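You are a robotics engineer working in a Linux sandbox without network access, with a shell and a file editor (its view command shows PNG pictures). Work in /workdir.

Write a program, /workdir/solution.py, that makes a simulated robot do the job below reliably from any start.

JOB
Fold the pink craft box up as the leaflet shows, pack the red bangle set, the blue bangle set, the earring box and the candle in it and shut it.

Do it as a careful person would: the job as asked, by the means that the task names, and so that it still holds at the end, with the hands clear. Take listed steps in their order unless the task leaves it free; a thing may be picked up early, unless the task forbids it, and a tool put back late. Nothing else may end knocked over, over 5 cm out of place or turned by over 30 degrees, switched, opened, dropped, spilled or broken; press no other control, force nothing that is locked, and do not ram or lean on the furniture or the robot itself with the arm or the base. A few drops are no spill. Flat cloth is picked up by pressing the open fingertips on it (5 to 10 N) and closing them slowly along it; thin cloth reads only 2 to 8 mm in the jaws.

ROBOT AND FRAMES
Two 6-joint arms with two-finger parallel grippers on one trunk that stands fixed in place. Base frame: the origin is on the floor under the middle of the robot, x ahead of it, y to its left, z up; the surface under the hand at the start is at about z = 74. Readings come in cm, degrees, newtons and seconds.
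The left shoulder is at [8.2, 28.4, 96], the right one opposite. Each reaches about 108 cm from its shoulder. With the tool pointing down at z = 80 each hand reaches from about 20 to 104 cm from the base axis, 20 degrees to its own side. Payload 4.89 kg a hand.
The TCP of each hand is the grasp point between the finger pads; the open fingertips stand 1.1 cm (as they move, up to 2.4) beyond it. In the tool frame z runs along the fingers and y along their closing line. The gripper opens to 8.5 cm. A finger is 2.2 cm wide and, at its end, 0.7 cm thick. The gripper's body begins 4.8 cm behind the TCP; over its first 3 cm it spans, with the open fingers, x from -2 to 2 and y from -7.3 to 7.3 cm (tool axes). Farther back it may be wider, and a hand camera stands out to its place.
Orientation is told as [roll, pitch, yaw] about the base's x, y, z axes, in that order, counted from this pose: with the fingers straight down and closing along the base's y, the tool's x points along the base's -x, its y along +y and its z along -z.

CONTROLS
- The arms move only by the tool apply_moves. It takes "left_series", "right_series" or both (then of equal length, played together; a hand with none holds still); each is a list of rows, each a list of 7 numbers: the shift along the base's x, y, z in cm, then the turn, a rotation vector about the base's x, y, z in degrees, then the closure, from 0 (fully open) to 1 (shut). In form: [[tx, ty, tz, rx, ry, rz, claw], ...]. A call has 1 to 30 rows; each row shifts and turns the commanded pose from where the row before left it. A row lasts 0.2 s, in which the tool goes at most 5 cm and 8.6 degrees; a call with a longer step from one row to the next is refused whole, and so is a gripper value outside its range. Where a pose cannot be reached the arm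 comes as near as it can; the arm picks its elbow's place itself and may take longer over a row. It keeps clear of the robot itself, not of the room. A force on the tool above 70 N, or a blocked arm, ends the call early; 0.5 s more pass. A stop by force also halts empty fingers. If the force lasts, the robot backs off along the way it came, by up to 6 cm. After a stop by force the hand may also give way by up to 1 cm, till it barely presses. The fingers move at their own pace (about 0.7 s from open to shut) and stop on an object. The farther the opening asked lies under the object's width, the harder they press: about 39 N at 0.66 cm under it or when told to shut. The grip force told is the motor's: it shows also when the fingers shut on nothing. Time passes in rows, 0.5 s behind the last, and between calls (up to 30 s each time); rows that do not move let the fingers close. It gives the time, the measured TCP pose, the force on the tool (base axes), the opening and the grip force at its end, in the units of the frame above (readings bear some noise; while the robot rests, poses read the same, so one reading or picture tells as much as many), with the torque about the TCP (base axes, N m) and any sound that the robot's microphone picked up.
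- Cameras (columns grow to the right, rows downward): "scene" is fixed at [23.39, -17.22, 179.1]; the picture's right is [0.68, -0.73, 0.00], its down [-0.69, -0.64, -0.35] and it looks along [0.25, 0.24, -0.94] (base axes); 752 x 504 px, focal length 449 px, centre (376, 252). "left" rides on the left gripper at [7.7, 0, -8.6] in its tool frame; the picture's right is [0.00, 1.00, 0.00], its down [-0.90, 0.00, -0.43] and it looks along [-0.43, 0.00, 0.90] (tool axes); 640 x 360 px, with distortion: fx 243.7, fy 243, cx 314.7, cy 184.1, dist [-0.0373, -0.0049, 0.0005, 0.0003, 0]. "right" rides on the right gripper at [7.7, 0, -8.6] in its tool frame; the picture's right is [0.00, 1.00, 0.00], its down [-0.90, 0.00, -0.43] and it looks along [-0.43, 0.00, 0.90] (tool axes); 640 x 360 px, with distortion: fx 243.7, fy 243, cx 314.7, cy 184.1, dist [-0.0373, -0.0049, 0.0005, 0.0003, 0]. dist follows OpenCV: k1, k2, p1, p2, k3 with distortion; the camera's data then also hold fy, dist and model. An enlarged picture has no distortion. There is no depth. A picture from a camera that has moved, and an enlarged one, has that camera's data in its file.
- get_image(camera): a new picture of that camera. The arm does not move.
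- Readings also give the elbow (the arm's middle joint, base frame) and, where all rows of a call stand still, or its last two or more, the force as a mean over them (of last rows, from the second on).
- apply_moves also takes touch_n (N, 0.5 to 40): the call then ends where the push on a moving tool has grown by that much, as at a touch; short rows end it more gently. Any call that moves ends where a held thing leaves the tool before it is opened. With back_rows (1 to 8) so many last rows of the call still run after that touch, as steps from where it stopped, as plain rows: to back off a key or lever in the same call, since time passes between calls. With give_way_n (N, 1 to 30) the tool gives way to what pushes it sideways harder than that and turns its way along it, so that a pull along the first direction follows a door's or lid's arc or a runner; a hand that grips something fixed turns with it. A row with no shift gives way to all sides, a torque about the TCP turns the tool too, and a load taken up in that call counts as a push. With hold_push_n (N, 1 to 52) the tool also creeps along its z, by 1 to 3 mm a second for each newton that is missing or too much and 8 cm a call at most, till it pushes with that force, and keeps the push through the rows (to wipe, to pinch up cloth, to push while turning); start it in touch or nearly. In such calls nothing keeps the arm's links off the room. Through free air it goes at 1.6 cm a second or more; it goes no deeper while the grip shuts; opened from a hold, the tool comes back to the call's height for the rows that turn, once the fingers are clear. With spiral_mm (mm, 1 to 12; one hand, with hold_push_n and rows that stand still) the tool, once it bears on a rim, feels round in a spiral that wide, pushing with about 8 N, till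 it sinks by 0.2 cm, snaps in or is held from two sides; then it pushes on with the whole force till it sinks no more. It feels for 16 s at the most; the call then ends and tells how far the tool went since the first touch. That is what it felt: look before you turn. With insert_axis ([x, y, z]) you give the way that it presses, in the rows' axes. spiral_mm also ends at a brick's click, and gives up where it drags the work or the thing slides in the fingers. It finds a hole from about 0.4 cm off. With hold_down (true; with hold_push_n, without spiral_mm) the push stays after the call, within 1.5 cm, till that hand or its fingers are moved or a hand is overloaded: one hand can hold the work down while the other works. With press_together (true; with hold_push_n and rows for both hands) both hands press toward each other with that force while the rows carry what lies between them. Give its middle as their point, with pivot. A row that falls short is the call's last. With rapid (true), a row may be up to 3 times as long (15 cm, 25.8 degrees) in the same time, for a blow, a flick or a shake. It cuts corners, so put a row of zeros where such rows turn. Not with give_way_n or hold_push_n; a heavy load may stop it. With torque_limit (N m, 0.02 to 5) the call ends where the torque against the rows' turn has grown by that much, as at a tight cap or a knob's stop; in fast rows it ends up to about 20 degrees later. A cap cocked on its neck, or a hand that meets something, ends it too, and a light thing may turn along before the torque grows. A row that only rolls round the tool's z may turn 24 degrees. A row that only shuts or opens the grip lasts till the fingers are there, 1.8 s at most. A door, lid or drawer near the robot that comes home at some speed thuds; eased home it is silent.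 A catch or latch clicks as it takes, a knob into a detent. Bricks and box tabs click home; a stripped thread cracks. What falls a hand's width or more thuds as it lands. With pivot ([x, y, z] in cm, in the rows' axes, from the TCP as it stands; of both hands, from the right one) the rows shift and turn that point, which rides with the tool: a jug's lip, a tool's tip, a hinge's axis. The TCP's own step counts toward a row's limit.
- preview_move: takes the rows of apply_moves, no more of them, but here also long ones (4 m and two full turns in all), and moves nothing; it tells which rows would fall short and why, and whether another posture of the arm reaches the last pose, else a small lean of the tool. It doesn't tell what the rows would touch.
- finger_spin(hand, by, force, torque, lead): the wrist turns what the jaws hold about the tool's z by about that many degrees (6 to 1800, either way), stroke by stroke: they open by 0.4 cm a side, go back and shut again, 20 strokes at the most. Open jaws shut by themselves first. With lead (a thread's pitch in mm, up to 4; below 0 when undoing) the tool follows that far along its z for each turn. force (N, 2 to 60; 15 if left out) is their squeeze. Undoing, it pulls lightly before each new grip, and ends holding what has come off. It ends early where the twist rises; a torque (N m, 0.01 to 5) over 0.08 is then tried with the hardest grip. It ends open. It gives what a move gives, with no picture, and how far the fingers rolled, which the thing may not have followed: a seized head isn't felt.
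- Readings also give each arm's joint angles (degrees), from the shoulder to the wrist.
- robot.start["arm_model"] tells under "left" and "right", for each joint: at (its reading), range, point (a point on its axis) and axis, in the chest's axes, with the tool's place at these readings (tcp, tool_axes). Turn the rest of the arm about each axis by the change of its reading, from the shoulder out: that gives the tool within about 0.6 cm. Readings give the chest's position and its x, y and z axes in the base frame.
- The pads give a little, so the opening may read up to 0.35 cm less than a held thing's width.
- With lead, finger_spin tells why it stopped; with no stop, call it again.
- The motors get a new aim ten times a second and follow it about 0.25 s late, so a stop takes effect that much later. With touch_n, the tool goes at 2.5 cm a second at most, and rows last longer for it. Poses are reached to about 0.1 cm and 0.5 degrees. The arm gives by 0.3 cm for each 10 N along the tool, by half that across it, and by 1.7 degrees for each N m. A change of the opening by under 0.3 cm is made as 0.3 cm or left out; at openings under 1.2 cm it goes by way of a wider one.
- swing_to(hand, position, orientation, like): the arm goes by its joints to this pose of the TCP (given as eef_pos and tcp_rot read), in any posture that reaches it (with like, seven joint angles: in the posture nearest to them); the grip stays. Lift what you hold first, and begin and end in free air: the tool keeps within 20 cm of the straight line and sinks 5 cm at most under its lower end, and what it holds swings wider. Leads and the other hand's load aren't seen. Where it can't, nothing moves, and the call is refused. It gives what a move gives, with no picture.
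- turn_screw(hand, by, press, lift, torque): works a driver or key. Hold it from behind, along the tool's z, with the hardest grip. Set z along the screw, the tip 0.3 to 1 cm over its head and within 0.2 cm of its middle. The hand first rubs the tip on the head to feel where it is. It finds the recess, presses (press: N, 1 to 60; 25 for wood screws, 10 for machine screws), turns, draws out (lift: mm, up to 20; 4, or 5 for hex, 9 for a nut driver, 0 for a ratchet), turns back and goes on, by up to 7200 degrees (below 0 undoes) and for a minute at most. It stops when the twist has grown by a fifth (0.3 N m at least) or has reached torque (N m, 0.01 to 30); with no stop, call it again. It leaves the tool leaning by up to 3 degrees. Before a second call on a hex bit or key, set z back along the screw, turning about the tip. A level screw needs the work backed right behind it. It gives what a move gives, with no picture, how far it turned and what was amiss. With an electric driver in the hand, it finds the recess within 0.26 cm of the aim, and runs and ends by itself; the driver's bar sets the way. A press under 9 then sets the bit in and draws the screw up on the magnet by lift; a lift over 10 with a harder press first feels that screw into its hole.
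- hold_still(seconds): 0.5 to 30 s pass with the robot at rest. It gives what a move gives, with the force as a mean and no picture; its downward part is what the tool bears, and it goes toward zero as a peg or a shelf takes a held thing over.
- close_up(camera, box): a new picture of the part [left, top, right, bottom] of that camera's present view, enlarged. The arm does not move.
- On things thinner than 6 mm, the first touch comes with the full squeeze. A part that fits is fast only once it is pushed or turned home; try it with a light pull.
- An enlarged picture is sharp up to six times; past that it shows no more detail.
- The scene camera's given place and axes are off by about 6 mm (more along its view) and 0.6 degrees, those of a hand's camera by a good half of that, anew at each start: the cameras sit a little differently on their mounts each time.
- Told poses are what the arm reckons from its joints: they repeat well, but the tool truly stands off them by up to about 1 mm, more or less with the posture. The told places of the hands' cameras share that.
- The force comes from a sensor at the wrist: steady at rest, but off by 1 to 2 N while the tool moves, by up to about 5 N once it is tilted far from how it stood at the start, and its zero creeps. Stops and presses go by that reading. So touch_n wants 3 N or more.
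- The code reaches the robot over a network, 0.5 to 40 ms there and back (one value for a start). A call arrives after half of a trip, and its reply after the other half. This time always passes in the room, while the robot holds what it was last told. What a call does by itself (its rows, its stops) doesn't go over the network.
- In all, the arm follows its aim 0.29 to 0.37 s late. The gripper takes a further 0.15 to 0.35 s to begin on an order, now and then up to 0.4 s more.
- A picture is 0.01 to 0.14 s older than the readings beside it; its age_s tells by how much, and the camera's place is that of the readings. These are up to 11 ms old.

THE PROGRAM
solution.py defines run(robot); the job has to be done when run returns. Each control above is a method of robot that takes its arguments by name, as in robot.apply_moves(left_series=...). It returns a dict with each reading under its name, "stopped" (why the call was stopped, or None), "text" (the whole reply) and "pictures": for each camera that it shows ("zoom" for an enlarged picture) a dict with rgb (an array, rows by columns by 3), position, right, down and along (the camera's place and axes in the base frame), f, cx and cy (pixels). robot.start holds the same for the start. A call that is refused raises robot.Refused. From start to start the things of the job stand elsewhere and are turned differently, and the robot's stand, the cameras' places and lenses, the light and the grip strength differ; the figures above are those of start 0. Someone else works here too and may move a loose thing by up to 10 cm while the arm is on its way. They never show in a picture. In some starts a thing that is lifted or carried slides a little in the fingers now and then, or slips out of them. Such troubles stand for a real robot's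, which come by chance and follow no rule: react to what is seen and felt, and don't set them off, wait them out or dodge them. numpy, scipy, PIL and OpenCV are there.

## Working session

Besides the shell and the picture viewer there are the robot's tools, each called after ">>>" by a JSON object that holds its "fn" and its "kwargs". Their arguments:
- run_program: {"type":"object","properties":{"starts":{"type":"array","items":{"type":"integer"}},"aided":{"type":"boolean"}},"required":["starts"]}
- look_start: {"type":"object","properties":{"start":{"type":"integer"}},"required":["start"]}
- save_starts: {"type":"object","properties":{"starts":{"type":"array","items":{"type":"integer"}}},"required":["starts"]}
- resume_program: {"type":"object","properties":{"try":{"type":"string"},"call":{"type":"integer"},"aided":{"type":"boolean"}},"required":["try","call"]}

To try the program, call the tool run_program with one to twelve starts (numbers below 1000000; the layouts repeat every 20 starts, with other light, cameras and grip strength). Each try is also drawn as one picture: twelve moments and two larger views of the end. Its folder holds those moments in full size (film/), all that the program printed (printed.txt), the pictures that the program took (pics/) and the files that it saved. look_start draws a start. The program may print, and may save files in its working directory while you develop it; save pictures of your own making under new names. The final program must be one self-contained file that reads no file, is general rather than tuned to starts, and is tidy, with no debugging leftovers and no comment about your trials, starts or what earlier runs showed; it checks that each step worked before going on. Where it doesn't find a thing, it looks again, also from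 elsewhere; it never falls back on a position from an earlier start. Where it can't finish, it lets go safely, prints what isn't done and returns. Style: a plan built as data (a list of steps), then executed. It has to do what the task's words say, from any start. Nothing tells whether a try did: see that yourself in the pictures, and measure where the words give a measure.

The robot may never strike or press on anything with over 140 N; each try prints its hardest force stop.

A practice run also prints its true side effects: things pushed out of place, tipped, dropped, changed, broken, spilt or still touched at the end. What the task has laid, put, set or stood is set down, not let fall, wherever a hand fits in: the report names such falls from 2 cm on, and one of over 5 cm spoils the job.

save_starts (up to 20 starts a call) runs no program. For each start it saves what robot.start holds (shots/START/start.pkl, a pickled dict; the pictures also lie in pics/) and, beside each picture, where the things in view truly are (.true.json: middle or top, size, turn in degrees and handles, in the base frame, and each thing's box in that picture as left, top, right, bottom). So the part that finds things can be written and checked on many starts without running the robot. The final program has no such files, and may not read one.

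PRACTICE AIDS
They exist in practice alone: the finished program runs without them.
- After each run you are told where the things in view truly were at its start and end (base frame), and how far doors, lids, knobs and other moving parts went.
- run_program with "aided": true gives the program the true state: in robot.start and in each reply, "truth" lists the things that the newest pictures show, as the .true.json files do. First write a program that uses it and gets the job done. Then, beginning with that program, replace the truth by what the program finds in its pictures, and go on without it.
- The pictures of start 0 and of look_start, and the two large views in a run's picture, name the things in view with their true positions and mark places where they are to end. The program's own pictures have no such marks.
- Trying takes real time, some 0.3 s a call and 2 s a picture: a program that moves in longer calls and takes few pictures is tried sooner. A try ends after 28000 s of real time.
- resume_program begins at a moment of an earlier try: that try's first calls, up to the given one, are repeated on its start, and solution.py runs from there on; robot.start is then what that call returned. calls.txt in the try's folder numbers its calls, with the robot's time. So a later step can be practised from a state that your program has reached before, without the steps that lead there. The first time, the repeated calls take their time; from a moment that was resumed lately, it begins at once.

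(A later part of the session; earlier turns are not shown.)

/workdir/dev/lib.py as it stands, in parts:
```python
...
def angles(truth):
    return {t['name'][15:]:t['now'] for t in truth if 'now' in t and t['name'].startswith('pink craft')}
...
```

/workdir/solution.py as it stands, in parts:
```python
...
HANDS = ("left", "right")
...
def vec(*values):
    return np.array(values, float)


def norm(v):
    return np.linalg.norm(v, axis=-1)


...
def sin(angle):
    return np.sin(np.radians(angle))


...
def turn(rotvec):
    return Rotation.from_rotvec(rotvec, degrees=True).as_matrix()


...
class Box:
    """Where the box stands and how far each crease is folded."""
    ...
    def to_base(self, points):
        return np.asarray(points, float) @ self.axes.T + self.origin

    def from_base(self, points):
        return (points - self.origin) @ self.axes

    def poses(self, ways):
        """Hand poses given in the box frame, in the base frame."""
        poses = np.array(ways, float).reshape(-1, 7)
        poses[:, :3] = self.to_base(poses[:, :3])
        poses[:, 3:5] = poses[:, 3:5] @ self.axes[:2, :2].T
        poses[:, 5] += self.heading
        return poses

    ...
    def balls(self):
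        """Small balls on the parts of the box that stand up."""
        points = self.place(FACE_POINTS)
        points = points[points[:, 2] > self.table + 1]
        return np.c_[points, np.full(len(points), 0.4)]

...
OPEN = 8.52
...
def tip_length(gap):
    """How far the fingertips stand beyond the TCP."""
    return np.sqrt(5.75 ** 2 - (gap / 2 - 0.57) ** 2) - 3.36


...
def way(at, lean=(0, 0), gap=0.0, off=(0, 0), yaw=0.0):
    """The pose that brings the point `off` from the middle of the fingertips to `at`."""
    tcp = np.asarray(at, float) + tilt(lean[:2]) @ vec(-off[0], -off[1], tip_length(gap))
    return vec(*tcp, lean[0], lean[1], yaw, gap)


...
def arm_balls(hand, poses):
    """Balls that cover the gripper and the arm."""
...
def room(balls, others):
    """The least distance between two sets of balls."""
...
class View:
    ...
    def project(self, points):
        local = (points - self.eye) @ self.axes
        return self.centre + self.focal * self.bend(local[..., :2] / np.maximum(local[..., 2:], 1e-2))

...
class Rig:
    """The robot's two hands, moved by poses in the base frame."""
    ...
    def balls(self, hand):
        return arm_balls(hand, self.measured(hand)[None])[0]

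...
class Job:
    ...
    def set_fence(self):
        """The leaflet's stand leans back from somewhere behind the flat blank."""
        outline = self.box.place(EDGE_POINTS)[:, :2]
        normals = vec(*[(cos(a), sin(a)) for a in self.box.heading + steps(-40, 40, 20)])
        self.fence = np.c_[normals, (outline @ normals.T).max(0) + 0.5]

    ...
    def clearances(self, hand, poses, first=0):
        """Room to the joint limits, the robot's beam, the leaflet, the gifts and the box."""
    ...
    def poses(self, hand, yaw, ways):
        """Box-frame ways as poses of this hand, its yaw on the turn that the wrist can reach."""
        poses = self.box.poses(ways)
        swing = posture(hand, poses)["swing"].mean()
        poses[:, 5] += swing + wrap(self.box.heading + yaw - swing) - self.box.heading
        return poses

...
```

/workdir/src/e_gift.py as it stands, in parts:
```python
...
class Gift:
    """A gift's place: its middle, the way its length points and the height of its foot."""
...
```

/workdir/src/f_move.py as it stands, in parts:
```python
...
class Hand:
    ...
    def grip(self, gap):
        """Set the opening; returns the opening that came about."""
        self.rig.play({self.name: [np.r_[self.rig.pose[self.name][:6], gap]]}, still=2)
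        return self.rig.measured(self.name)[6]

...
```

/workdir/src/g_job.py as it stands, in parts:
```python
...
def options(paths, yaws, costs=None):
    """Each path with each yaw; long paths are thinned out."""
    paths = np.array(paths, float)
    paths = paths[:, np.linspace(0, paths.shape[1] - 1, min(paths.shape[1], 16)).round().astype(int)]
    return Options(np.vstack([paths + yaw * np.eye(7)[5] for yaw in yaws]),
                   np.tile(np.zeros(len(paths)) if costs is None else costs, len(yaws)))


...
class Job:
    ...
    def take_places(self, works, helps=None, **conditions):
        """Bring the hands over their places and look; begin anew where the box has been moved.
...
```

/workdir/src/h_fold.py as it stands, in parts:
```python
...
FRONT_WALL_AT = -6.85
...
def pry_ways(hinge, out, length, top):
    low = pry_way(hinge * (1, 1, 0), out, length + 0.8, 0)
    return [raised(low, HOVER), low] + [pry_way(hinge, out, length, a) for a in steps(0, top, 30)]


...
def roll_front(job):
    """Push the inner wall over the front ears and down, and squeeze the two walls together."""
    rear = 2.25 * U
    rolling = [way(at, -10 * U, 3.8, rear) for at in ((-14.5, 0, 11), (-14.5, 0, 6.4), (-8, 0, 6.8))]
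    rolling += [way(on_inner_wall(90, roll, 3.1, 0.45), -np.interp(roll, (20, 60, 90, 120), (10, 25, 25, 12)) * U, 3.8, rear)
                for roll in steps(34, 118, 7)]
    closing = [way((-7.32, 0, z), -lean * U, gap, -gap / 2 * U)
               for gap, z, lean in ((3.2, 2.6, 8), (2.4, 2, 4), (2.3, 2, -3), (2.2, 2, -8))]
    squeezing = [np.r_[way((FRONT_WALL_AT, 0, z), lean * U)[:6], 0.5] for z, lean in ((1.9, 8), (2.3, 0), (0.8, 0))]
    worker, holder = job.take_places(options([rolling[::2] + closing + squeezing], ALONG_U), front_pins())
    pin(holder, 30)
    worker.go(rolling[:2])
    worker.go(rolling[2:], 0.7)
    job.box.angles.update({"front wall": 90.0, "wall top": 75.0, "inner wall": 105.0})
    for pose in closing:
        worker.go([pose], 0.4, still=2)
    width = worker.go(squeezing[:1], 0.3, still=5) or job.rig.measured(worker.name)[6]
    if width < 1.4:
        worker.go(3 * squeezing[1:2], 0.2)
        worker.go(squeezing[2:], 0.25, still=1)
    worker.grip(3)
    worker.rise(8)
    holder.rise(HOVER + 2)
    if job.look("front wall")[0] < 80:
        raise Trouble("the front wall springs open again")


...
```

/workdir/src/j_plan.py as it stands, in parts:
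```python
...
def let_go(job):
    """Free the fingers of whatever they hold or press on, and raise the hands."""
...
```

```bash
        presser.shift(-0.45 * Z, 0.2, still=2)
        if job.rig.heard.count("click") > 1 or presser.force()[2] > 50:
            break
    pincher.grip(2.5)
    presser.rise(7)
    pincher.rise(7)
    job.box.angles.update({"front wall": 90.0, "wall top": 90.0, "inner wall": 90.0})
    if job.look("front wall")[0] < 80 or job.rig.heard.count("click") < 2:
        raise Trouble("the tabs did not click home")


def lid_frame(back, lid):
    """The lid's crease, the way the lid points and its outer normal."""
    along, normal = arc(0, U, 1, back + lid), arc(0, U, 0, back + lid, 1)
    return arc(BACK_CREASE, U, 4.49, back), along, normal


def raise_lid(job):
    """Take the flap and raise the back wall against the ears; it springs half back."""
    def at(back):
        crease_at, along, _ = lid_frame(back, back / 12)
        flap = np.interp(back, (0, 90), (70, 135))
        return way(arc(crease_at + 13.29 * along, U, 1.6, flap), (90 - flap) * U)

    def opened(pose, back_off):
        return np.r_[pose[:3] + back_off * tilt(pose[3:5])[:, 2], pose[3:6], 3.2]

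    raising = [at(back) for back in steps(0, 90, 4.5)]
    works = options([[opened(raising[0], 5)] + raising[::2]], ALONG_U)
    spots = [(0, 2), (0, -2), (-2.5, 3.5), (-2.5, -3.5), (0, 4.5), (0, -4.5)]
    worker, holder = job.take_places(works, pin_options(spots), states=[{"back wall": 90, "lid": 10}])
    pin(holder, 25)
    worker.go([opened(raising[0], 5), opened(raising[0], 0)], 1.5)
    if worker.grip(0) < 0.12:
        raise Trouble("the flap is not between the fingers")
    worker.go(raising + 2 * raising[-1:] + raising[:9:-2], 3)
    worker.grip(4)
    worker.shift(5 * tilt(raising[10][3:5])[:, 2])
    job.rig.sync(worker.name)
    job.box.angles.update({"back wall": 35.0, "lid": 0.1, "flap": 55.0})
    holder.rise(HOVER + 2)
    if job.look("back wall")[0] < 22:
        raise Trouble("the lid does not stay up")


def shut_lid(job):
    """One hand swings the lid over; the other stops the box and tucks the flap in."""
    def push(back, lid, reach, lean, away=0.0):
        crease_at, along, normal = lid_frame(back, lid)
        point = crease_at + reach * along + (0.15 + away) * normal
        if back + lid < 85:
            point = crease_at + 13.29 * along + (0.55 + away) * U - 2 * vec(sin(lean), 0, cos(lean))
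        return way(point, lean * U, 6, -3.7 * U)

    def front(u, z):
        return way((u, 0, z), -20 * U, OPEN, 1.1 * U)

    def tuck(lid, flap):
        crease_at, along, _ = lid_frame(90, lid)
        return front(*arc(crease_at + 13.29 * along, U, 2, 90 + lid + flap, 0.15)[::2])

    keys = vec((job.box.angles["back wall"], 0, 11.5, 15), (70, 20, 11.2, 15), (82, 35, 9, 18),
               (86, 55, 6.5, 26), (88, 70, 5.5, 33))
    behind = push(*keys[0], 1.5)
    swinging = [push(*(a + (b - a) * t)) for a, b in zip(keys, keys[1:]) for t in np.arange(1, 7) / 6]
    closing = [push(88, 88, 5.5, 15), push(88, 93, 5.5, 12)]
    stopping = [front(-8.5, 9), front(-8.3, 3.3), front(-7.45, 3.3)]
    works = options([[raised(behind, 7), behind] + swinging[::3] + closing], ALONG_U)
    pusher, stopper = job.take_places(works, options([stopping + [tuck(70, 102)]], [0]), both_touch=True)
    stopper.go(stopping, 1.5)
    pusher.go([raised(behind, 7), behind] + swinging, 1.5)
    stopper.go([front(-8.6, 5), front(-8.3, 8.3)] + [tuck(67, flap) for flap in (65, 80, 90, 102)], 0.6)
    lids = (70, 73, 76, 78.5)
    job.rig.play({stopper.name: stopper.poses([tuck(lid, 102) for lid in lids]),
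                  pusher.name: pusher.poses([push(88, lid + 4, 5.5, 101 - lid) for lid in lids])}, 0.4)
    stopper.go([front(-9, 5.6)] + stopping[1:], 0.6)
    pusher.go([push(88, lid, 5.5, np.interp(lid, (82, 88, 93), (22, 15, 12))) for lid in steps(83, 93, 1)], 0.3, still=2)
    job.box.angles.update({"back wall": 88.0, "lid": 93.0, "flap": 87.0})
    pusher.shift(vec(0.5, 0, 8), 1.0)
    stopper.shift(-1.2 * U)
    stopper.rise(10)
    job.rig.sync(pusher.name)
    job.look("lid")
    if job.box.angles["back wall"] + job.box.angles["lid"] < 176:
        raise Trouble("the lid does not stay shut")


E
cat > src/i_pack.py <<'E'
# ----------------------------------------------------------------------------- finding and packing

GRIP_HEIGHT, CARRY_HEIGHT = 0.7, 5.9


def find_box(job):
    """Find the flat blank, and set the hand cameras right by looking at it from several sides."""
    rig = job.rig
    views = [rig.view(camera, picture) for camera, picture in rig.robot.start["pictures"].items()]
    if len(job.fence):
        views = job.views((*HANDS, "scene"))
    rough = fit_box(search(Box(48, 0, 0, TABLE_GUESS), views, 24, 60), views, mounts=dict(rig.mounts))[0]
    job.box = Box(rough.x, rough.y, rough.heading, TABLE_GUESS)
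    job.set_fence()
    wide, close = [], []
    for hand in HANDS:
        job.fly(hand, PARK[hand], make_way=False)
        wide += job.views([hand])
    wide += job.views(["scene"])
    for hand, s in SIDE.items():
        for at, lean, yaw in (((5, 8 * s, 20), 25 * s, 90 * s), ((-1, 0, 10), 0, 0), ((5, -2 * s, 12), 0, -90 * s)):
            choices = options([[way(at, lean * V, OPEN)]], [yaw, 0.7 * yaw])
            (_, pose, k), = job.choose(choices, hands=[hand])
            job.fly(hand, pose)
            close += job.views([hand])
            if yaw == 0 and hand == "left":
                feel_table(job, Hand(job, hand, choices.paths[k], k))
        if hand == "left":
            job.park(hand)
    job.box, shares, _ = fit_box(job.box, close, mounts=rig.mounts)
    if shares.min() < 0.6:
        raise Trouble("the views of the blank do not agree")
    for view in wide:
        view.set_mount(rig.mounts[view.camera])
        view.balance_on_table(job.box)
    for name, kind in KINDS.items():
        gift, agreement = find_gift(kind, wide[:2] + close, job.box, job.box.to_base(5 * U)[:2], 45)
        if agreement > 0.45:
            job.gifts[name] = gift
    job.set_fence()


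def feel_table(job, hand):
    hand.go([way((-1, 0, 1.5), gap=OPEN)], 3)
    if not hand.go([way((-1, 0, -1), gap=OPEN)], 0.2, touch_n=3):
        raise Trouble("the table is not felt")
    job.box.table += hand.tip()[2] - CARD
    hand.rise(8)


def is_inside(job, gift):
    return (abs(job.box.from_base(vec(*gift.at, 0))[:2]) < (6, 7.5)).all()


def sight(job, name, views, near, reach):
    """The gift as these views show it, on the table or in the box, or None."""
    for in_box in (False, True):
        gift, agreement = find_gift(KINDS[name], views, job.box, near, reach, in_box)
        if agreement > 0.5 and is_inside(job, gift) == in_box:
            return gift
    return None


def hunt(job, name):
    """Look for a gift from one place after another."""
    places = [(0, 0)] + [(u, s * v) for u, v in ((2, 20), (18, 22), (-14, 16), (4, 34)) for s in (1, -1)]
    if name in job.gifts:
        was = job.box.from_base(vec(*job.gifts.pop(name).at, 0))[:2]
        places.sort(key=lambda place: norm(was - place))
    for u, v in places:
        try:
            plan = job.choose(options([[way((u, v, 19), gap=OPEN)]], steps(-90, 90, 45)))
        except Trouble:
            continue
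        job.arrive(plan)
        gift = sight(job, name, job.views([plan[0][0]]), job.box.to_base(5 * U)[:2], 48)
        if gift:
            return gift
    raise Trouble(f"the {name} is nowhere to be seen")


def grip_options(job, gift, shunned):
    """From above the gift to its place in the box, the fingers across its length."""
    middle, spot = job.box.from_base(vec(*gift.at, gift.foot)), vec(*gift.kind.spot, CARD)
    gap = gift.kind.length + (0.9 if is_inside(job, gift) else 2.2)
    yaws = steps(-165, 180, 15) if gift.round else gift.yaw - job.box.heading + vec(90, -90)
    paths = [[way(middle + (HOVER + 0.5) * Z, gap=gap, yaw=yaw), way(middle + GRIP_HEIGHT * Z, gap=gap, yaw=yaw)]
             for yaw in wrap(yaws)]
    costs = [sum(4 * cos(path[0][5] - yaw) ** 8 for yaw in shunned) + abs(path[0][5]) / 200 for path in paths]
    return options(paths, [0], costs)


def pick(job, name, shunned):
    """Take a gift; looks again from right above it, in case it has been moved."""
    gift = job.gifts.get(name) or hunt(job, name)
    for _ in range(5):
        job.gifts.pop(name, None)
        choices = grip_options(job, gift, shunned)
        plan = job.choose(choices, gripping=True)
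        job.gifts[name] = gift
        job.arrive(plan)
        (hand, _, k), = plan
        seen = sight(job, name, job.views([hand]), gift.at, 14)
        settled = seen and norm(seen.at - gift.at) < 1 and (gift.round or abs(sin(seen.yaw - gift.yaw)) < 0.2)
        job.gifts[name] = gift = seen or hunt(job, name)
        if settled:
            break
    else:
        raise Trouble(f"the {name} does not stay in one place")
    paths = grip_options(job, gift, ()).paths
    hand = Hand(job, hand, paths[abs(wrap(paths[:, 0, 5] - choices.paths[k, 0, 5])).argmin()], k)
    hand.go([hand.path[0], raised(hand.path[1], 1.8)])
    if hand.go(hand.path[1:], 0.5, touch_n=4):
        shunned.append(hand.yaw)
        raise Trouble(f"something is in the way of the fingers at the {name}")
    if abs(hand.grip(0) - gift.kind.length) > 0.6:
        raise Trouble(f"the fingers missed the {name}")
    job.rig.carrier = hand.name
    del job.gifts[name]
    hand.rise(CARRY_HEIGHT + job.box.table - gift.foot)
    return hand


def pack(job, name, shunned):
    """Set a gift down on its spot in the box."""
    kind = KINDS[name]
    carrier = pick(job, name, shunned)

    def at(u, height):
        return np.r_[way((u, kind.spot[1], height + GRIP_HEIGHT), gap=kind.length)[:6], 0]

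    wide_of = kind.spot[0] * 1.15
    path = [at(wide_of, CARRY_HEIGHT), at(wide_of, CARD + 0.6), at(kind.spot[0], CARD + 0.4), at(kind.spot[0], -0.4)]
    hand, = job.take_places(options([path[:1]], ALONG_V), hands=[carrier.name])
    hand.go([path[0], raised(path[0], -0.5)])
    touched = hand.go(path[1:], 0.4, touch_n=3.5)
    if not touched or hand.tip()[2] > CARD + GRIP_HEIGHT + 1.0:
        raise Trouble(f"the {name} does not come down on the floor of the box")
    job.rig.carrier = None
    hand.grip(kind.length + 0.6)
    hand.rise(HOVER)
    spot = job.box.to_base((*kind.spot, 0))[:2]
    gift, agreement = find_gift(kind, job.views([hand.name]), job.box, spot, 12, in_box=True)
    if agreement > 0.4:
        job.gifts[name] = gift
    if agreement < 0.4 or norm(gift.at - spot) > 0.8:
        raise Trouble(f"the {name} does not lie in its place")


E
cat > src/j_plan.py <<'E'
# ----------------------------------------------------------------------------- the plan

Step = namedtuple("Step", "text action arguments", defaults=((),))
TRIES = 4


def make_plan():
    return [Step("find the blank and the gifts", find_box),
            *[Step(f"fold the {side} side up", fold_side, (side,)) for side in ("right", "left")],
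            *[Step(f"fold the {side} ears in", fold_ears, (side,)) for side in ("left", "right")],
            Step("make room at the front", free_front),
            Step("raise the front wall", raise_front),
            Step("roll the inner wall over the ears", roll_front),
            Step("lock the tabs", lock_front),
            Step("make room at the back", free_back),
            *[Step(f"fold the {side} wing", fold_wing, (side,)) for side in ("right", "left")],
            Step("fold the flap", fold_flap),
            Step("raise the back wall and the lid", raise_lid),
            *[Step(f"pack the {name}", pack, (name, [])) for name in KINDS],
            Step("shut the lid", shut_lid),
            Step("take the hands away", clear_hands)]


def clear_hands(job):
    for hand in HANDS:
        job.park(hand)


def let_go(job):
    """Free the fingers of whatever they hold or press on, and raise the hands."""
    rig = job.rig
    for name in HANDS:
        hand = Hand(job, name, np.zeros((1, 7)), 0)
        if hand.tip()[2] > 25:
            continue
        gap = rig.measured(name)[6]
        if rig.carrier == name:
            rig.carrier = None
            if gap > 3:
                hand.shift((0.3 - hand.tip()[2]) * Z, 0.4, touch_n=3.5)
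        if rig.reading[name + "_finger_force"] > 5 and gap > 0.1:
            hand.grip(min(gap + 1.2, OPEN))
        hand.rise(max(9 - hand.tip()[2], 3))


def run(robot):
    job, plan = Job(robot), make_plan()
    for number, step in enumerate(plan):
        for _ in range(TRIES):
            try:
                step.action(job, *step.arguments)
                break
            except (Trouble, robot.Refused) as trouble:
                print(f"{step.text}: {trouble}")
                let_go(job)
        else:
            print("Not done: " + "; ".join(left.text for left in plan[number:]))
            return
    print("The box is folded, packed and shut.")
E
python - <<'E'
p='/workdir/src/g_job.py'; s=open(p).read()
s=s.replace("hands=HANDS, both_touch=False):","hands=HANDS, both_touch=False, gripping=False):").replace("self.rate(hand, works, self.box.balls(), True)","self.rate(hand, works, self.box.balls(), not gripping)")
open(p,'w').write(s)
p='/workdir/src/d_see.py'; s=open(p).read()
s=s.replace("With `mounts`, the cameras' mounts and the table's height are fitted too.","With `mounts`, the cameras' mounts are fitted too, and the table's height a little.").replace("0.3 if mounts else 1e-4","0.02 if mounts else 1e-4")
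open(p,'w').write(s)
E
python dev/t_gift.py 2>&1 | cut -c1-170; grep -h "" runs/021_start5/solution.py | tail -22; grep -v '^STOP' runs/021_start5/printed.txt | sed -e "s/[']//g" -e 's/[LR]\(front\|back\) ear: [0-9.]*,\? \?//g' -e 's/\(left\|right\) \(front\|back\) ear: [0-9.]*,\? \?//g' | cut -c1-200 | head -16
```

```text
0 red  [-0.21 -0.14]  0.56 | blue [-0.54 -0.21]  0.54 | earr [-0.21  0.17] -0.8 0.93 | cand [-0.62 -0.15]  0.59 0.81
1 red  [-0.25 -0.21]  0.27 | blue [-0.18 -0.31]  0.49 | earr [-0.29 -0.23] 1.2 0.89 | cand [-0.3  -0.43]  0.56 1.24
2 red  [0.26 0.04]  0.58 | blue [ 0.36 -0.04]  0.69 | earr [0.28 0.17] -0.7 0.92 | cand [ 0.28 -0.27]  0.82 1.35
3 red  [34.95 30.13]  0.22 | blue [1.05 0.96]  0.07 | earr [ 0.13 -0.  ] 0.1 0.93 | cand [ 0.02 -0.06]  0.56 0.75
4 red  [-0.11 -0.28]  0.56 | blue [ 0.11 -0.34]  0.62 | earr [-0.03 -0.12] 0.2 0.94 | cand [ 0.05 -0.44]  0.62 1.31
5 red  [ 0.28 -0.06]  0.46 | blue [ 0.34 -0.21]  0.61 | earr [ 0.43 -0.01] -0.3 0.92 | cand [ 0.19 -0.12]  0.71 0.96
6 red  [ 0.03 -0.1 ]  0.57 | blue [ 0.08 -0.15]  0.65 | earr [-0.03 -0.11] 0.1 0.94 | cand [-0.07 -0.12]  0.64 1.24
7 red  [0.19 0.14]  0.63 | blue [0.17 0.08]  0.67 | earr [0.16 0.19] -2.1 0.92 | cand [ 0.2  -0.09]  0.75 1.1
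8 red  [-0.29 -0.31]  0.55 | blue [-0.26 -0.41]  0.66 | earr [-0.18 -0.22] 0.2 0.95 | cand [-0.34 -0.46]  0.65 1.55
9 red  [0.03 0.3 ]  0.65 | blue [0.05 0.08]  0.74 | earr [0.11 0.27] -1.1 0.95 | cand [-0.07  0.08]  0.83 0.98
10 red  [-0.16 -0.23]  0.45 | blue [-0.05 -0.28]  0.65 | earr [-0.23 -0.09] -0.5 0.95 | cand [-0.13 -0.35]  0.67 0.76
11 red  [15.98 38.42]  0.16 | blue [0.19 0.09]  0.64 | earr [0.31 0.09] 0.5 0.95 | cand [0.23 0.11]  0.68 0.84
12 red  [-0.06 -0.39]  0.58 | blue [-0.14 -0.57]  0.66 | earr [-0.03 -0.3 ] -0.4 0.93 | cand [-0.14 -0.4 ]  0.68 0.83
13 red  [-0.12  0.08]  0.50 | blue [-0.09 -0.18]  0.65 | earr [-0.05  0.04] -0.2 0.93 | cand [-0.25 -0.1 ]  0.65 1.43
14 red  [23.66 20.02]  0.09 | blue [-0.04 -0.32]  0.64 | earr [ 0.27 -0.04] -0.3 0.93 | cand [-0.13 -0.18]  0.60 0.81
15 red  [-0.01 -0.23]  0.61 | blue [ 0.07 -0.41]  0.69 | earr [-0.01 -0.26] -0.4 0.95 | cand [-0.13 -0.15]  0.78 1.09
16 red  [0.01 0.04]  0.61 | blue [ 0.04 -0.2 ]  0.67 | earr [-0.03 -0.03] 0.5 0.90 | cand [-0.02 -0.06]  0.75 2.01
17 red  [-0.38  0.14]  0.66 | blue NONE | earr [-0.32  0.19] 0.7 0.93 | cand [-0.32 -0.04]  0.74 1.12
18 red  [-0.08 -0.16]  0.58 | blue [-0.2  -0.45]  0.68 | earr [-0.16 -0.27] 0.4 0.92 | cand [-0.28 -0.14]  0.67 1.77
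19 red  [-0.13  0.31]  0.58 | blue [-0.02  0.15]  0.61 | earr [-0.15  0.43] -0.0 0.93 | cand [-0.04  0.13]  0.65 0.87
runs/029_start10 red  [-0.03  0.14]  0.67 | blue [ 0.03 -0.07]  0.73 | earr [-0.03  0.35] -0.6 0.94 | cand [-0.04  0.  ]  0.85 1.4
runs/029_start14 red  [-0.05  0.01]  0.65 | blue [ 0.03 -0.32]  0.80 | earr [0.12 0.06] 0.8 0.94 | cand [ 0.01 -0.15]  0.72 1.36
runs/029_start17 red  [0.08 0.3 ]  0.63 | blue [-0.07  0.05]  0.70 | earr [0.3  0.33] -0.0 0.93 | cand [ -6.28 -12.63]  0.24 1.06
runs/029_start3 red  [0.12 0.12]  0.67 | blue [ 0.13 -0.11]  0.72 | earr [0.34 0.15] 0.6 0.89 | cand [ 0.07 -0.02]  0.76 1.13
Traceback (most recent call last):
  File "/workdir/dev/t_gift.py", line 30, in <module>
    cv2.imwrite('/tmp/m.png',np.vstack([np.hstack([np.clip(v.colour[...,::-1],0,255)]+[255*np.dstack([colour_map(v,KINDS['blue bangle set'])+colour_map(v,KINDS['earring b
                                                                                                      ~~~~~~~~~~^^^^^^^^^^^^^^^^^^^^^^^^^^^^
TypeError: colour_map() missing 1 required positional argument: 'in_box'
    B.go(h,at(B,out+z*Z,R,off))
    B.go(h,at(B,arc(H,e,L-.9,0),R,off),speed=.2,touch_n=n); show(B,h)
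    Lm=(tip(B,h,off)-H)@V(*e); f=(B.F.R.T@V(*B.read[h+'_force']))@V(*e); print('table',z,'edge',Lm,L,'f',f)
    r=Lm-.3
    B.path({h:[(at(B,arc(H,e,r,t),R,off),None,None) for t in np.arange(0,top+1,3)]}); show(B,h)
    return Lm
def ang(B): print('     ',{k:v for k,v in angles(B.truth).items() if abs(v)>.5})
def run(robot):
    B=begin(robot); look(B)
    h,o='right','left'; e=(-1,0,0)
    R=ori(B,90,e,10); side=np.sign(B.F.R[:,0]@R[:,1])
    def pose(w,a,z=2.1):
        c=cw(w); R=ori(B,90,e,a); back=(4.7-z) if a<0 else 0
        return at(B,(-7.32,0,z+back),R,pad(c,-side,back=back)),R,c
    B.go(h,*pose(2.3,-3),speed=.4); show(B,h)
    B.go(h,*pose(2.2,-8),speed=.4); rest(B,h); show(B,h); B.pic(o); ang(B)
    B.go(h,*pose(1.3,-8)[:2],cw(.5),speed=.4); rest(B,h); show(B,h); B.pic(o); ang(B); print(B.read[h+'_finger_force'])
    for i in range(3):
        B.go(h,B.cmd[h][0]-.4*Z,speed=.2); rest(B,h); show(B,h); B.pic(o); ang(B); print(B.read[h+'_finger_force'])
    print(B.last['text'])
    B.go(h,None,None,cw(3)); rest(B,h); up(B,h,8); look(B,'end',at=(-5,0,2)); B.pic(h,name='hend')
    up(B,o,8); look(B,'end2',at=(-5,0,2))
None {wall top: 86.8, inner wall: 62.5, front wall: 88.3, Lside: 91.7, Rside: 91.8} [50.44 -9.06] 4.5 [0]
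    right t 221.1 pos [44.26 -9.58 78.37] cmd [44.27 -9.54 78.4 ] F [-2.5, -0.5, 1.3]  w 2.39
    right t 224.6 pos [44.33 -9.55 78.37] cmd [44.33 -9.55 78.35] F [1.8, -0.2, -1.2] [1.72, -0.37, -1.33] w 2.32
      {wall top: 79.3, inner wall: 80.4, front wall: 90.5, back wall: 0.6, left side: 91.7, right side: 91.8}
    right t 227.3 pos [43.79 -9.54 78.58] cmd [43.75 -9.58 78.4 ] F [-0.5, -1.7, 3.0] [-0.83, -1.54, 2.75] w 1.16
      {wall top: 68.6, inner wall: 111.4, front wall: 90.5, back wall: 0.9, left side: 91.7, right side: 91.8}
22.3
    right t 229.6 pos [43.74 -9.54 78.42] cmd [43.75 -9.58 78.  ] F [-3.2, 0.3, 9.2] [-3.48, 0.46, 9.41] w 1.16
      {wall top: 69.1, inner wall: 110.9, front wall: 90.6, back wall: 0.8, left side: 91.7, right side: 91.9}
22.9
    right t 231.8 pos [43.75 -9.54 78.42] cmd [43.75 -9.58 77.6 ] F [-5.7, -1.2, 21.0] [-5.7, -1.2, 21.1] w 1.16
      {wall top: 69.3, inner wall: 110.7, front wall: 90.6, back wall: 0.7, left side: 91.7, right side: 91.9}
23.2
    right t 234.0 pos [43.75 -9.53 78.39] cmd [43.75 -9.58 77.2 ] F [-8.2, -2.4, 31.5] [-8.25, -2.56, 31.63] w 1.16
      {wall top: 70.7, inner wall: 109.4, front wall: 90.6, left side: 91.8, right side: 91.9}
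23.2
```

```bash
cd /workdir; python - <<'E'
p='src/h_fold.py'; s=open(p).read()
old=s[s.index("    closing = [way((-7.32, 0, z)"):s.index("    worker, holder = job.take_places(options([rolling")]
new='''    closing = [way((-7.32 - 2.6 * max(sin(lean), 0), 0, z), lean * U, gap, -gap / 2 * U)
               for gap, z, lean in ((3.2, 2.6, -8), (2.4, 2, -4), (2.3, 2.1, 3), (2.2, 2.1, 8))]
    squeezing = [np.r_[way((u, 0, z), lean * U)[:6], 0.5]
                 for u, z, lean in ((-7.03, 2.1, 8), (FRONT_WALL_AT, 2.3, 0), (FRONT_WALL_AT, 0.4, 0))]
'''
s=s.replace(old,new)
old=s[s.index("    for pose in closing:"):s.index("    worker.grip(3)\n")]
new='''    worker.go(closing, 0.3, still=2)
    worker.go(squeezing[:1], 0.3, still=5)
    worker.go(np.linspace(*squeezing[:2], 5), still=2)
    worker.go(squeezing[2:], 0.2, still=2)
'''
s=s.replace(old,new)
open(p,'w').write(s)
E
cat > dev/hook.py <<'E'


# ---- development hook
import pickle,time,base64,traceback,zlib
np.set_printoptions(precision=2,suppress=True,linewidth=200)
PIV={'right side':(0,-8.15),'left side':(0,8.15),'front wall':(-7.17,0),'back wall':(7.17,0),'lid':(11.66,0),'lid flap':(24.95,0),'left lid wing':(18.3,7.7),'right lid wing':(18.3,-7.7)}
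LOG=[]; LOOKS=[]; T0=time.time()
def short(n): return ''.join(w[0] for w in n.split()) if ' ' in n else n
def log(*a):
    LOG.append(f"[{CNT.n} {CNT.clock:.0f}s] "+' '.join(str(x) for x in a)); open('log.txt','w').write('\n'.join(LOG)+'\n')
class Counter:
    def __init__(s,r,n): s.r=r; s.n=n; s.start=r.start; s.Refused=r.Refused; s.clock=r.start.get('clock',0); s.truth=None
    def __getattr__(s,k):
        f=getattr(s.r,k)
        def g(**kw):
            s.n+=1; r=f(**kw); s.clock=r.get('clock',s.clock); s.truth=r.get('truth')
            if r.get('stopped') and 'as was asked' not in r['stopped']: log('STOP',r['stopped'][:110])
            for l in r['text'].splitlines():
                if 'heard' in l or 'short' in l: log('TEXT',l[:200])
            if k=='apply_moves' and VERBOSE:
                for h in HANDS:
                    if h+'_series' in kw: log('   mv',h[0],len(kw[h+'_series']),JOB.box.from_base(vec(*r[h+'_eef_pos'])),'F',vec(*r[h+'_force'])@JOB.box.axes,'w',r[h+'_gripper_width'],r[h+'_finger_force'])
            return r
        return g
def truth(job,at=(4,0,2),rad=20):
    if not AIDED: return None,{}
    v=SCENE; uv=v.project(job.box.to_base(at)); r=rad*v.focal[0]/norm(job.box.to_base(at)-v.eye); W,H=v.size
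    CNT.close_up(camera='scene',box=[int(x) for x in(max(0,uv[0]-r*W/H),max(0,uv[1]-r),min(W,uv[0]+r*W/H),min(H,uv[1]+r))])
    T=(CNT.truth or [])+SEEN; A=[];P=[];ang={}
    for t in T:
        n=t['name'][15:]
        if t['name'].startswith('pink craft') and 'now' in t: ang[n.replace('lid flap','flap').replace('lid wing','wing')]=t['now']
        if n in PIV and t['pivot'][2]<74.35: A.append(PIV[n]);P.append(t['pivot'][:2])
        if t['name']=='pink craft box': A.append((0,0));P.append(t['centre'][:2])
    if len(set(A))<2: return None,ang
    A=np.array(A);P=np.array(P);_,k=np.unique(A,axis=0,return_index=True);A=A[k];P=P[k];a=A-A.mean(0);p=P-P.mean(0)
    y=np.degrees(np.arctan2((a[:,0]*p[:,1]-a[:,1]*p[:,0]).sum(),(a*p).sum()));R=turn(y*Z)[:2,:2]
    return vec(*(P.mean(0)-R@A.mean(0)),y),ang
SEEN=[]; VIEWS=[]
_view=Rig.view
def view(self,camera,picture=None):
    v=_view(self,camera,picture); v.call=CNT.n
    if picture is None: SEEN.extend(CNT.truth or []); VIEWS.append((camera,CNT.n,v.balls))
    return v
Rig.view=view
_look=Job.look
def look(self,*creases):
    SEEN.clear(); VIEWS.clear(); before=dict(vars(self.box)); before['angles']=dict(before['angles']); t=time.time()
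    try: return _look(self,*creases)
    finally:
        tp,ang=truth(self); b=self.box
        LOOKS.append(dict(views=list(VIEWS),before=before,creases=creases,pose=tp,angles=ang,mounts=dict(self.rig.mounts))); pickle.dump(LOOKS,open('looks.pkl','wb'))
        e='' if tp is None else np.r_[b.from_base(vec(*tp[:2],0))[:2],tp[2]-b.heading]
        log(' look',[short(c) for c in creases],vec(b.x,b.y,b.heading),'err',e,' '.join(f"{short(n)}={a:.0f}"+(f"/{ang[n]:.0f}" if n in ang else '') for n,a in b.angles.items() if abs(a)>.5 or abs(ang.get(n,0))>3))
Job.look=look
_choose=Job.choose
def choose(self,works,helps=None,**kw):
    t=time.process_time(); plan=_choose(self,works,helps,**kw)
    log(' plan',*[f"{h[0]} {c.paths[k,0]}" for (h,_,k),c in zip(plan,(works,helps))],f'{time.process_time()-t:.1f}s'); return plan
Job.choose=choose
_find=find_gift
def find_gift(kind,views,box,near,reach,in_box=False):
    g,a=_find(kind,views,box,near,reach,in_box); name=[n for n,k in KINDS.items() if k==kind][0]
    c=[t for t in SEEN[::-1] if t['name'] in name and 'centre' in t]; e=''
    if g and c: t=min(c,key=lambda t:round(norm(g.at-t['centre'][:2])/3)); e=f"err {g.at-t['centre'][:2]} z {t['centre'][2]} tilt {t['tilt']} {'' if g.round else round((g.yaw-t['yaw']+90)%180-90,1)}"
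    log(' gift',name,in_box,None if g is None else box.from_base(vec(*g.at,0))[:2],round(a,2),e,[v.call for v in views]); return g,a
def snapshot(job):
    return dict(box=vars(job.box),fence=job.fence,gifts={n:(*g.at,g.yaw,g.foot) for n,g in job.gifts.items()},mounts=job.rig.mounts,pose=job.rig.pose,n=CNT.n)
_plan=make_plan
def make_plan():
    def wrapped(k,step):
        def action(job,*a):
            log('STEP',k,step.text,f'real {time.time()-T0:.0f}'); pickle.dump(dict(snapshot(job),step=k),open(f'state{k}_{CNT.n}.pkl','wb'))
            try: step.action(job,*a)
            except Trouble as e: log('TROUBLE',e); raise
            if k==0: log(' table',round(job.box.table,2),job.rig.mounts)
        return Step(step.text,action,step.arguments)
    return [wrapped(k,s) for k,s in enumerate(_plan())][(STATE or {}).get('step',0):LAST+1]
_Job=Job
def Job(robot):
    global JOB,SCENE
    JOB=job=_Job(robot)
    if STATE:
        job.box=Box(**STATE['box']); job.fence=STATE['fence']; job.rig.mounts=STATE['mounts']; job.rig.pose=STATE['pose']
        job.gifts={n:Gift(KINDS[n],*g) for n,g in STATE['gifts'].items()}
    if AIDED: SCENE=_view(job.rig,'scene',robot.start.get('pictures',{}).get('scene'))
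    return job
_run=run
def run(robot):
    global CNT,AIDED
    CNT=Counter(robot,STATE['n'] if STATE else 0)
    try: _run(CNT)
    except Exception: log(traceback.format_exc()); print(traceback.format_exc()[-600:])
    log('END',f'real {time.time()-T0:.0f}')
E
cat > dev/mk.py <<'E'
"""usage: mk.py [last=N] [state=path] [aided=0] [verbose=0] [tries=N] | mk.py final"""
import sys,glob,pickle,base64
a=dict(x.split('=') for x in sys.argv[1:] if '=' in x)
s=''.join(open(f).read() for f in sorted(glob.glob('/workdir/src/*.py')))
if 'final' not in sys.argv:
    st='None'
    if 'state' in a:
        f=sorted(glob.glob(a['state']))[0]; d=open(f,'rb').read(); st=f"pickle.loads(base64.b64decode({base64.b64encode(d)!r}))"; print(f,'call',pickle.loads(d)['n'])
    s+=open('/workdir/dev/hook.py').read()+f"LAST={a.get('last',99)}; AIDED={a.get('aided',1)}; VERBOSE={a.get('verbose',1)}; STATE={st}\n"
    if 'tries' in a: s+=f"TRIES={a['tries']}\n"
    if 'extra' in a: s+=open(a['extra']).read()
open('/workdir/solution.py','w').write(s); compile(s,'s','exec')
E
cat > dev/fake.py <<'E'
"""dry run of the planning with a fake robot: perfect box knowledge"""
import pickle,sys,time,json,glob
exec(''.join(open(f).read() for f in sorted(glob.glob('src/*.py'))))
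np.set_printoptions(precision=1,suppress=True,linewidth=200)
def truths(i):
    T=[]
    for f in glob.glob(f'shots/{i}/pics/*.true.json'):
        d=json.load(open(f)); T+=d if isinstance(d,list) else d['things']
    return T
class Fake:
    class Refused(Exception): pass
    def __init__(s,i):
        s.start=pickle.load(open(f'shots/{i}/start.pkl','rb')); s.r={k:v for k,v in s.start.items() if k!='pictures'}; s.t=0; s.calls=0; s.minroom=99
    def apply_moves(s,**kw):
        r=s.r; r['stopped']=None; r['text']='heard: click, click'; s.calls+=1
        for h in HANDS:
            rows=kw.get(h+'_series')
            if not rows: continue
            assert 1<=len(rows)<=30
            R=Rotation.from_euler('xyz',r[h+'_tcp_rot'],degrees=True); p=vec(*r[h+'_eef_pos'])
            for row in rows:
                assert norm(vec(*row[:3]))<=5 and norm(vec(*row[3:6]))<=8.6,row
                p=p+row[:3]; R=Rotation.from_rotvec(row[3:6],degrees=True)*R; n=len(rows)
                lim=74+(0.1 if 5<OPEN*(1-row[6])<7 and not JOB.rig.carrier else 1.0 if JOB.rig.carrier else .3)
                if 'touch_n' in kw and p[2]-tip_length(max(OPEN*(1-row[6]),5*bool(JOB.rig.carrier)))-.25*(5<OPEN*(1-row[6])<7)<lim: r['stopped']='as was asked'; break
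            r[h+'_eef_pos']=p; r[h+'_tcp_rot']=R.as_euler('xyz',degrees=True); r[h+'_gripper_width']=max(OPEN*(1-row[6]),s.thick)
            r[h+'_force']=[0,0,kw.get('hold_push_n',0)]
        s.t+=.2*n+.5
        return dict(r)
    thick=.3
def look(self,*c): return [self.box.angles[n] for n in c]
Job.look=look
def pry(hand,hinge,out,length,top): hand.go(pry_ways(hinge,out,length,top)); hand.rig.robot.t+=8
def sight(job,name,views,near,reach): job.rig.robot.thick=KINDS[name].length; return job.gifts[name]
def find_gift(kind,views,box,near,reach,in_box=False): JOB.rig.robot.thick=.3; return Gift(kind,*near,box.heading+90,74.3),1
Job.views=lambda s,c=0:[]
_choose=Job.choose; _park=Job.park
def park(s,h): NOTE.append('PARK'); _park(s,h)
Job.park=park
def choose(self,works,helps=None,**kw):
    t=time.process_time(); plan=_choose(self,works,helps,**kw)
    P=[self.box.poses(c.paths[k]) for (h,_,k),c in zip(plan,(works,helps))]
    cl=[self.clearances(h,p,self.box.balls(),not kw.get('gripping')).min(0) for (h,_,k),p in zip(plan,P) for p[:,5] in [p[:,5]-p[0,5]+_[5]]]
    ap=room(arm_balls(plan[0][0],P[0]),arm_balls(plan[1][0],P[1])).min() if helps else 99
    NOTE.append(' '.join(f"{h[0]} {c.paths[k,0,[0,1,3,4,5]]}" for (h,_,k),c in zip(plan,(works,helps)))+f' cl {np.min(cl,0).clip(-9,9)} ap {ap:.1f} {time.process_time()-t:.1f}s')
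    TIGHT.append(min((np.min(cl,0)/COMFORT[:5]).min(),ap/3)); return plan
Job.choose=choose
for i in [int(x) for x in sys.argv[2:]] or range(20):
    rb=Fake(i); JOB=job=Job(rb); T=truths(i); b=[t for t in T if t['name']=='pink craft box'][0]; job.box=Box(*b['centre'][:2],b['yaw']+90,74.)
    for t in T:
        n=t['name']
        if n=='bangle set': n=('red ' if job.box.from_base(vec(*t['centre']))[1]>0 else 'blue ')+n
        if n in KINDS: job.gifts[n]=Gift(KINDS[n],*t['centre'][:2],t['yaw'],74)
    job.set_fence(); NOTE=[]; TIGHT=[]
    for h in HANDS: job.park(h)
    for k,st in enumerate(make_plan()):
        if k==0: continue
        NOTE=[]; TIGHT=[1]; t0=rb.t
        try: st.action(job,*st.arguments)
        except Trouble as e: print(i,'FAIL',st.text,e,NOTE); let_go(job); continue
        if sys.argv[1]=='v' or min(TIGHT)<.35 or 'PARK' in NOTE and k<19: print(i,st.text,f'{rb.t-t0:.0f}s',*NOTE)
    print(i,'total',round(rb.t),rb.calls)
E
python dev/fake.py v 5
```

```text
5 fold the right side up 30s r [  0.  -10.7   0.   -4.5   0. ] l [ 0.  4.  0. 30.  0.] cl [9.  9.  9.  5.8 9. ] ap 3.0 3.0s
5 fold the left side up 31s l [ 0.  10.7  0.   4.5  0. ] r [ -0.  -4.  -0. -30.  90.] cl [9.  9.  9.  6.6 2. ] ap 4.3 0.6s
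5 fold the left ears in 31s l [-10.8  10.1   0.    0.9   0. ] r [ -0.   -3.8  -0.  -20.   90. ] cl [9.  9.  9.  8.7 2.8] ap 2.2 0.4s
5 fold the right ears in 35s r [-10.8 -10.1   0.   -0.9   0. ] l [  0.    3.8   0.   20.  -90. ] cl [9.  9.  9.  8.7 2.8] ap 2.2 1.5s
5 make room at the front 0s
5 raise the front wall 33s r [-14.6   0.   -4.5   0.   90. ] l [  5.3   0.8  21.2  21.2 -90. ] cl [9.  9.  9.  9.  2.3] ap 0.3 3.8s
5 roll the inner wall over the ears 26s r [-17.1   0.  -10.    0.   90. ] l [  5.7   0.   30.    0.  -90. ] cl [9.  9.  9.  9.  1.7] ap 2.1 1.9s
5 lock the tabs 12s r [ -6.8  -3.5   0.  -12.   90. ] l [ -6.6   6.5   0.   25.  -90. ] cl [9.  9.  9.  9.  3.2] ap 3.9 0.0s
5 make room at the back 9s r [ 0.  -8.2  0.   0.   0. ] cl [9.  9.  9.  9.  4.4] ap 99.0 0.0s
5 fold the right wing 30s r [19.5 -9.4  0.  -4.5  0. ] l [ 19.5   3.8   0.   20.  -90. ] cl [9.  9.  5.9 6.1 5.9] ap 3.5 0.7s
5 fold the left wing 33s l [19.5  9.4  0.   4.5  0. ] r [ 19.5  -3.8  -0.  -20.   90. ] cl [9.  9.  8.  3.3 3.3] ap 3.5 0.6s
5 fold the flap 29s r [26.7  0.   4.5  0.  90. ] l [ 12.4   0.  -30.    0.  -90. ] cl [5.4 9.  2.1 9.  3.9] ap 3.0 0.7s
5 FAIL raise the back wall and the lid there is no room for the hands []
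5 pack the red bangle set 17s l [ -9.6  20.8   0.    0.  -30. ] cl [9.  9.  9.  9.  7.9] ap 99.0 0.0s l [-2.6  3.2  0.   0.   0. ] cl [9. 9. 9. 9. 2.] ap 99.0 0.0s
5 pack the blue bangle set 21s r [  9.6 -23.1   0.    0.    0. ] cl [9.  9.  4.9 7.5 8.2] ap 99.0 0.0s r [ 3.  -3.2  0.   0.   0. ] cl [9.  9.  9.  6.3 2.4] ap 99.0 0.0s PARK
5 pack the earring box 20s l [ 21.8  20.2   0.    0.  -38. ] cl [9.  9.  0.5 9.  7.1] ap 99.0 0.0s l [3.8 3.5 0.  0.  0. ] cl [9.  9.  9.  4.7 2. ] ap 99.0 0.0s PARK
5 pack the candle 20s r [ -1.6 -23.5   0.    0.    0. ] cl [9.  9.  9.  9.  8.5] ap 99.0 0.0s r [-3.1 -3.6  0.   0.   0. ] cl [9.  9.  9.  4.6 1.8] ap 99.0 0.0s PARK
5 FAIL shut the lid there is no room for the hands []
5 take the hands away 3s PARK PARK
5 total 388 164
```

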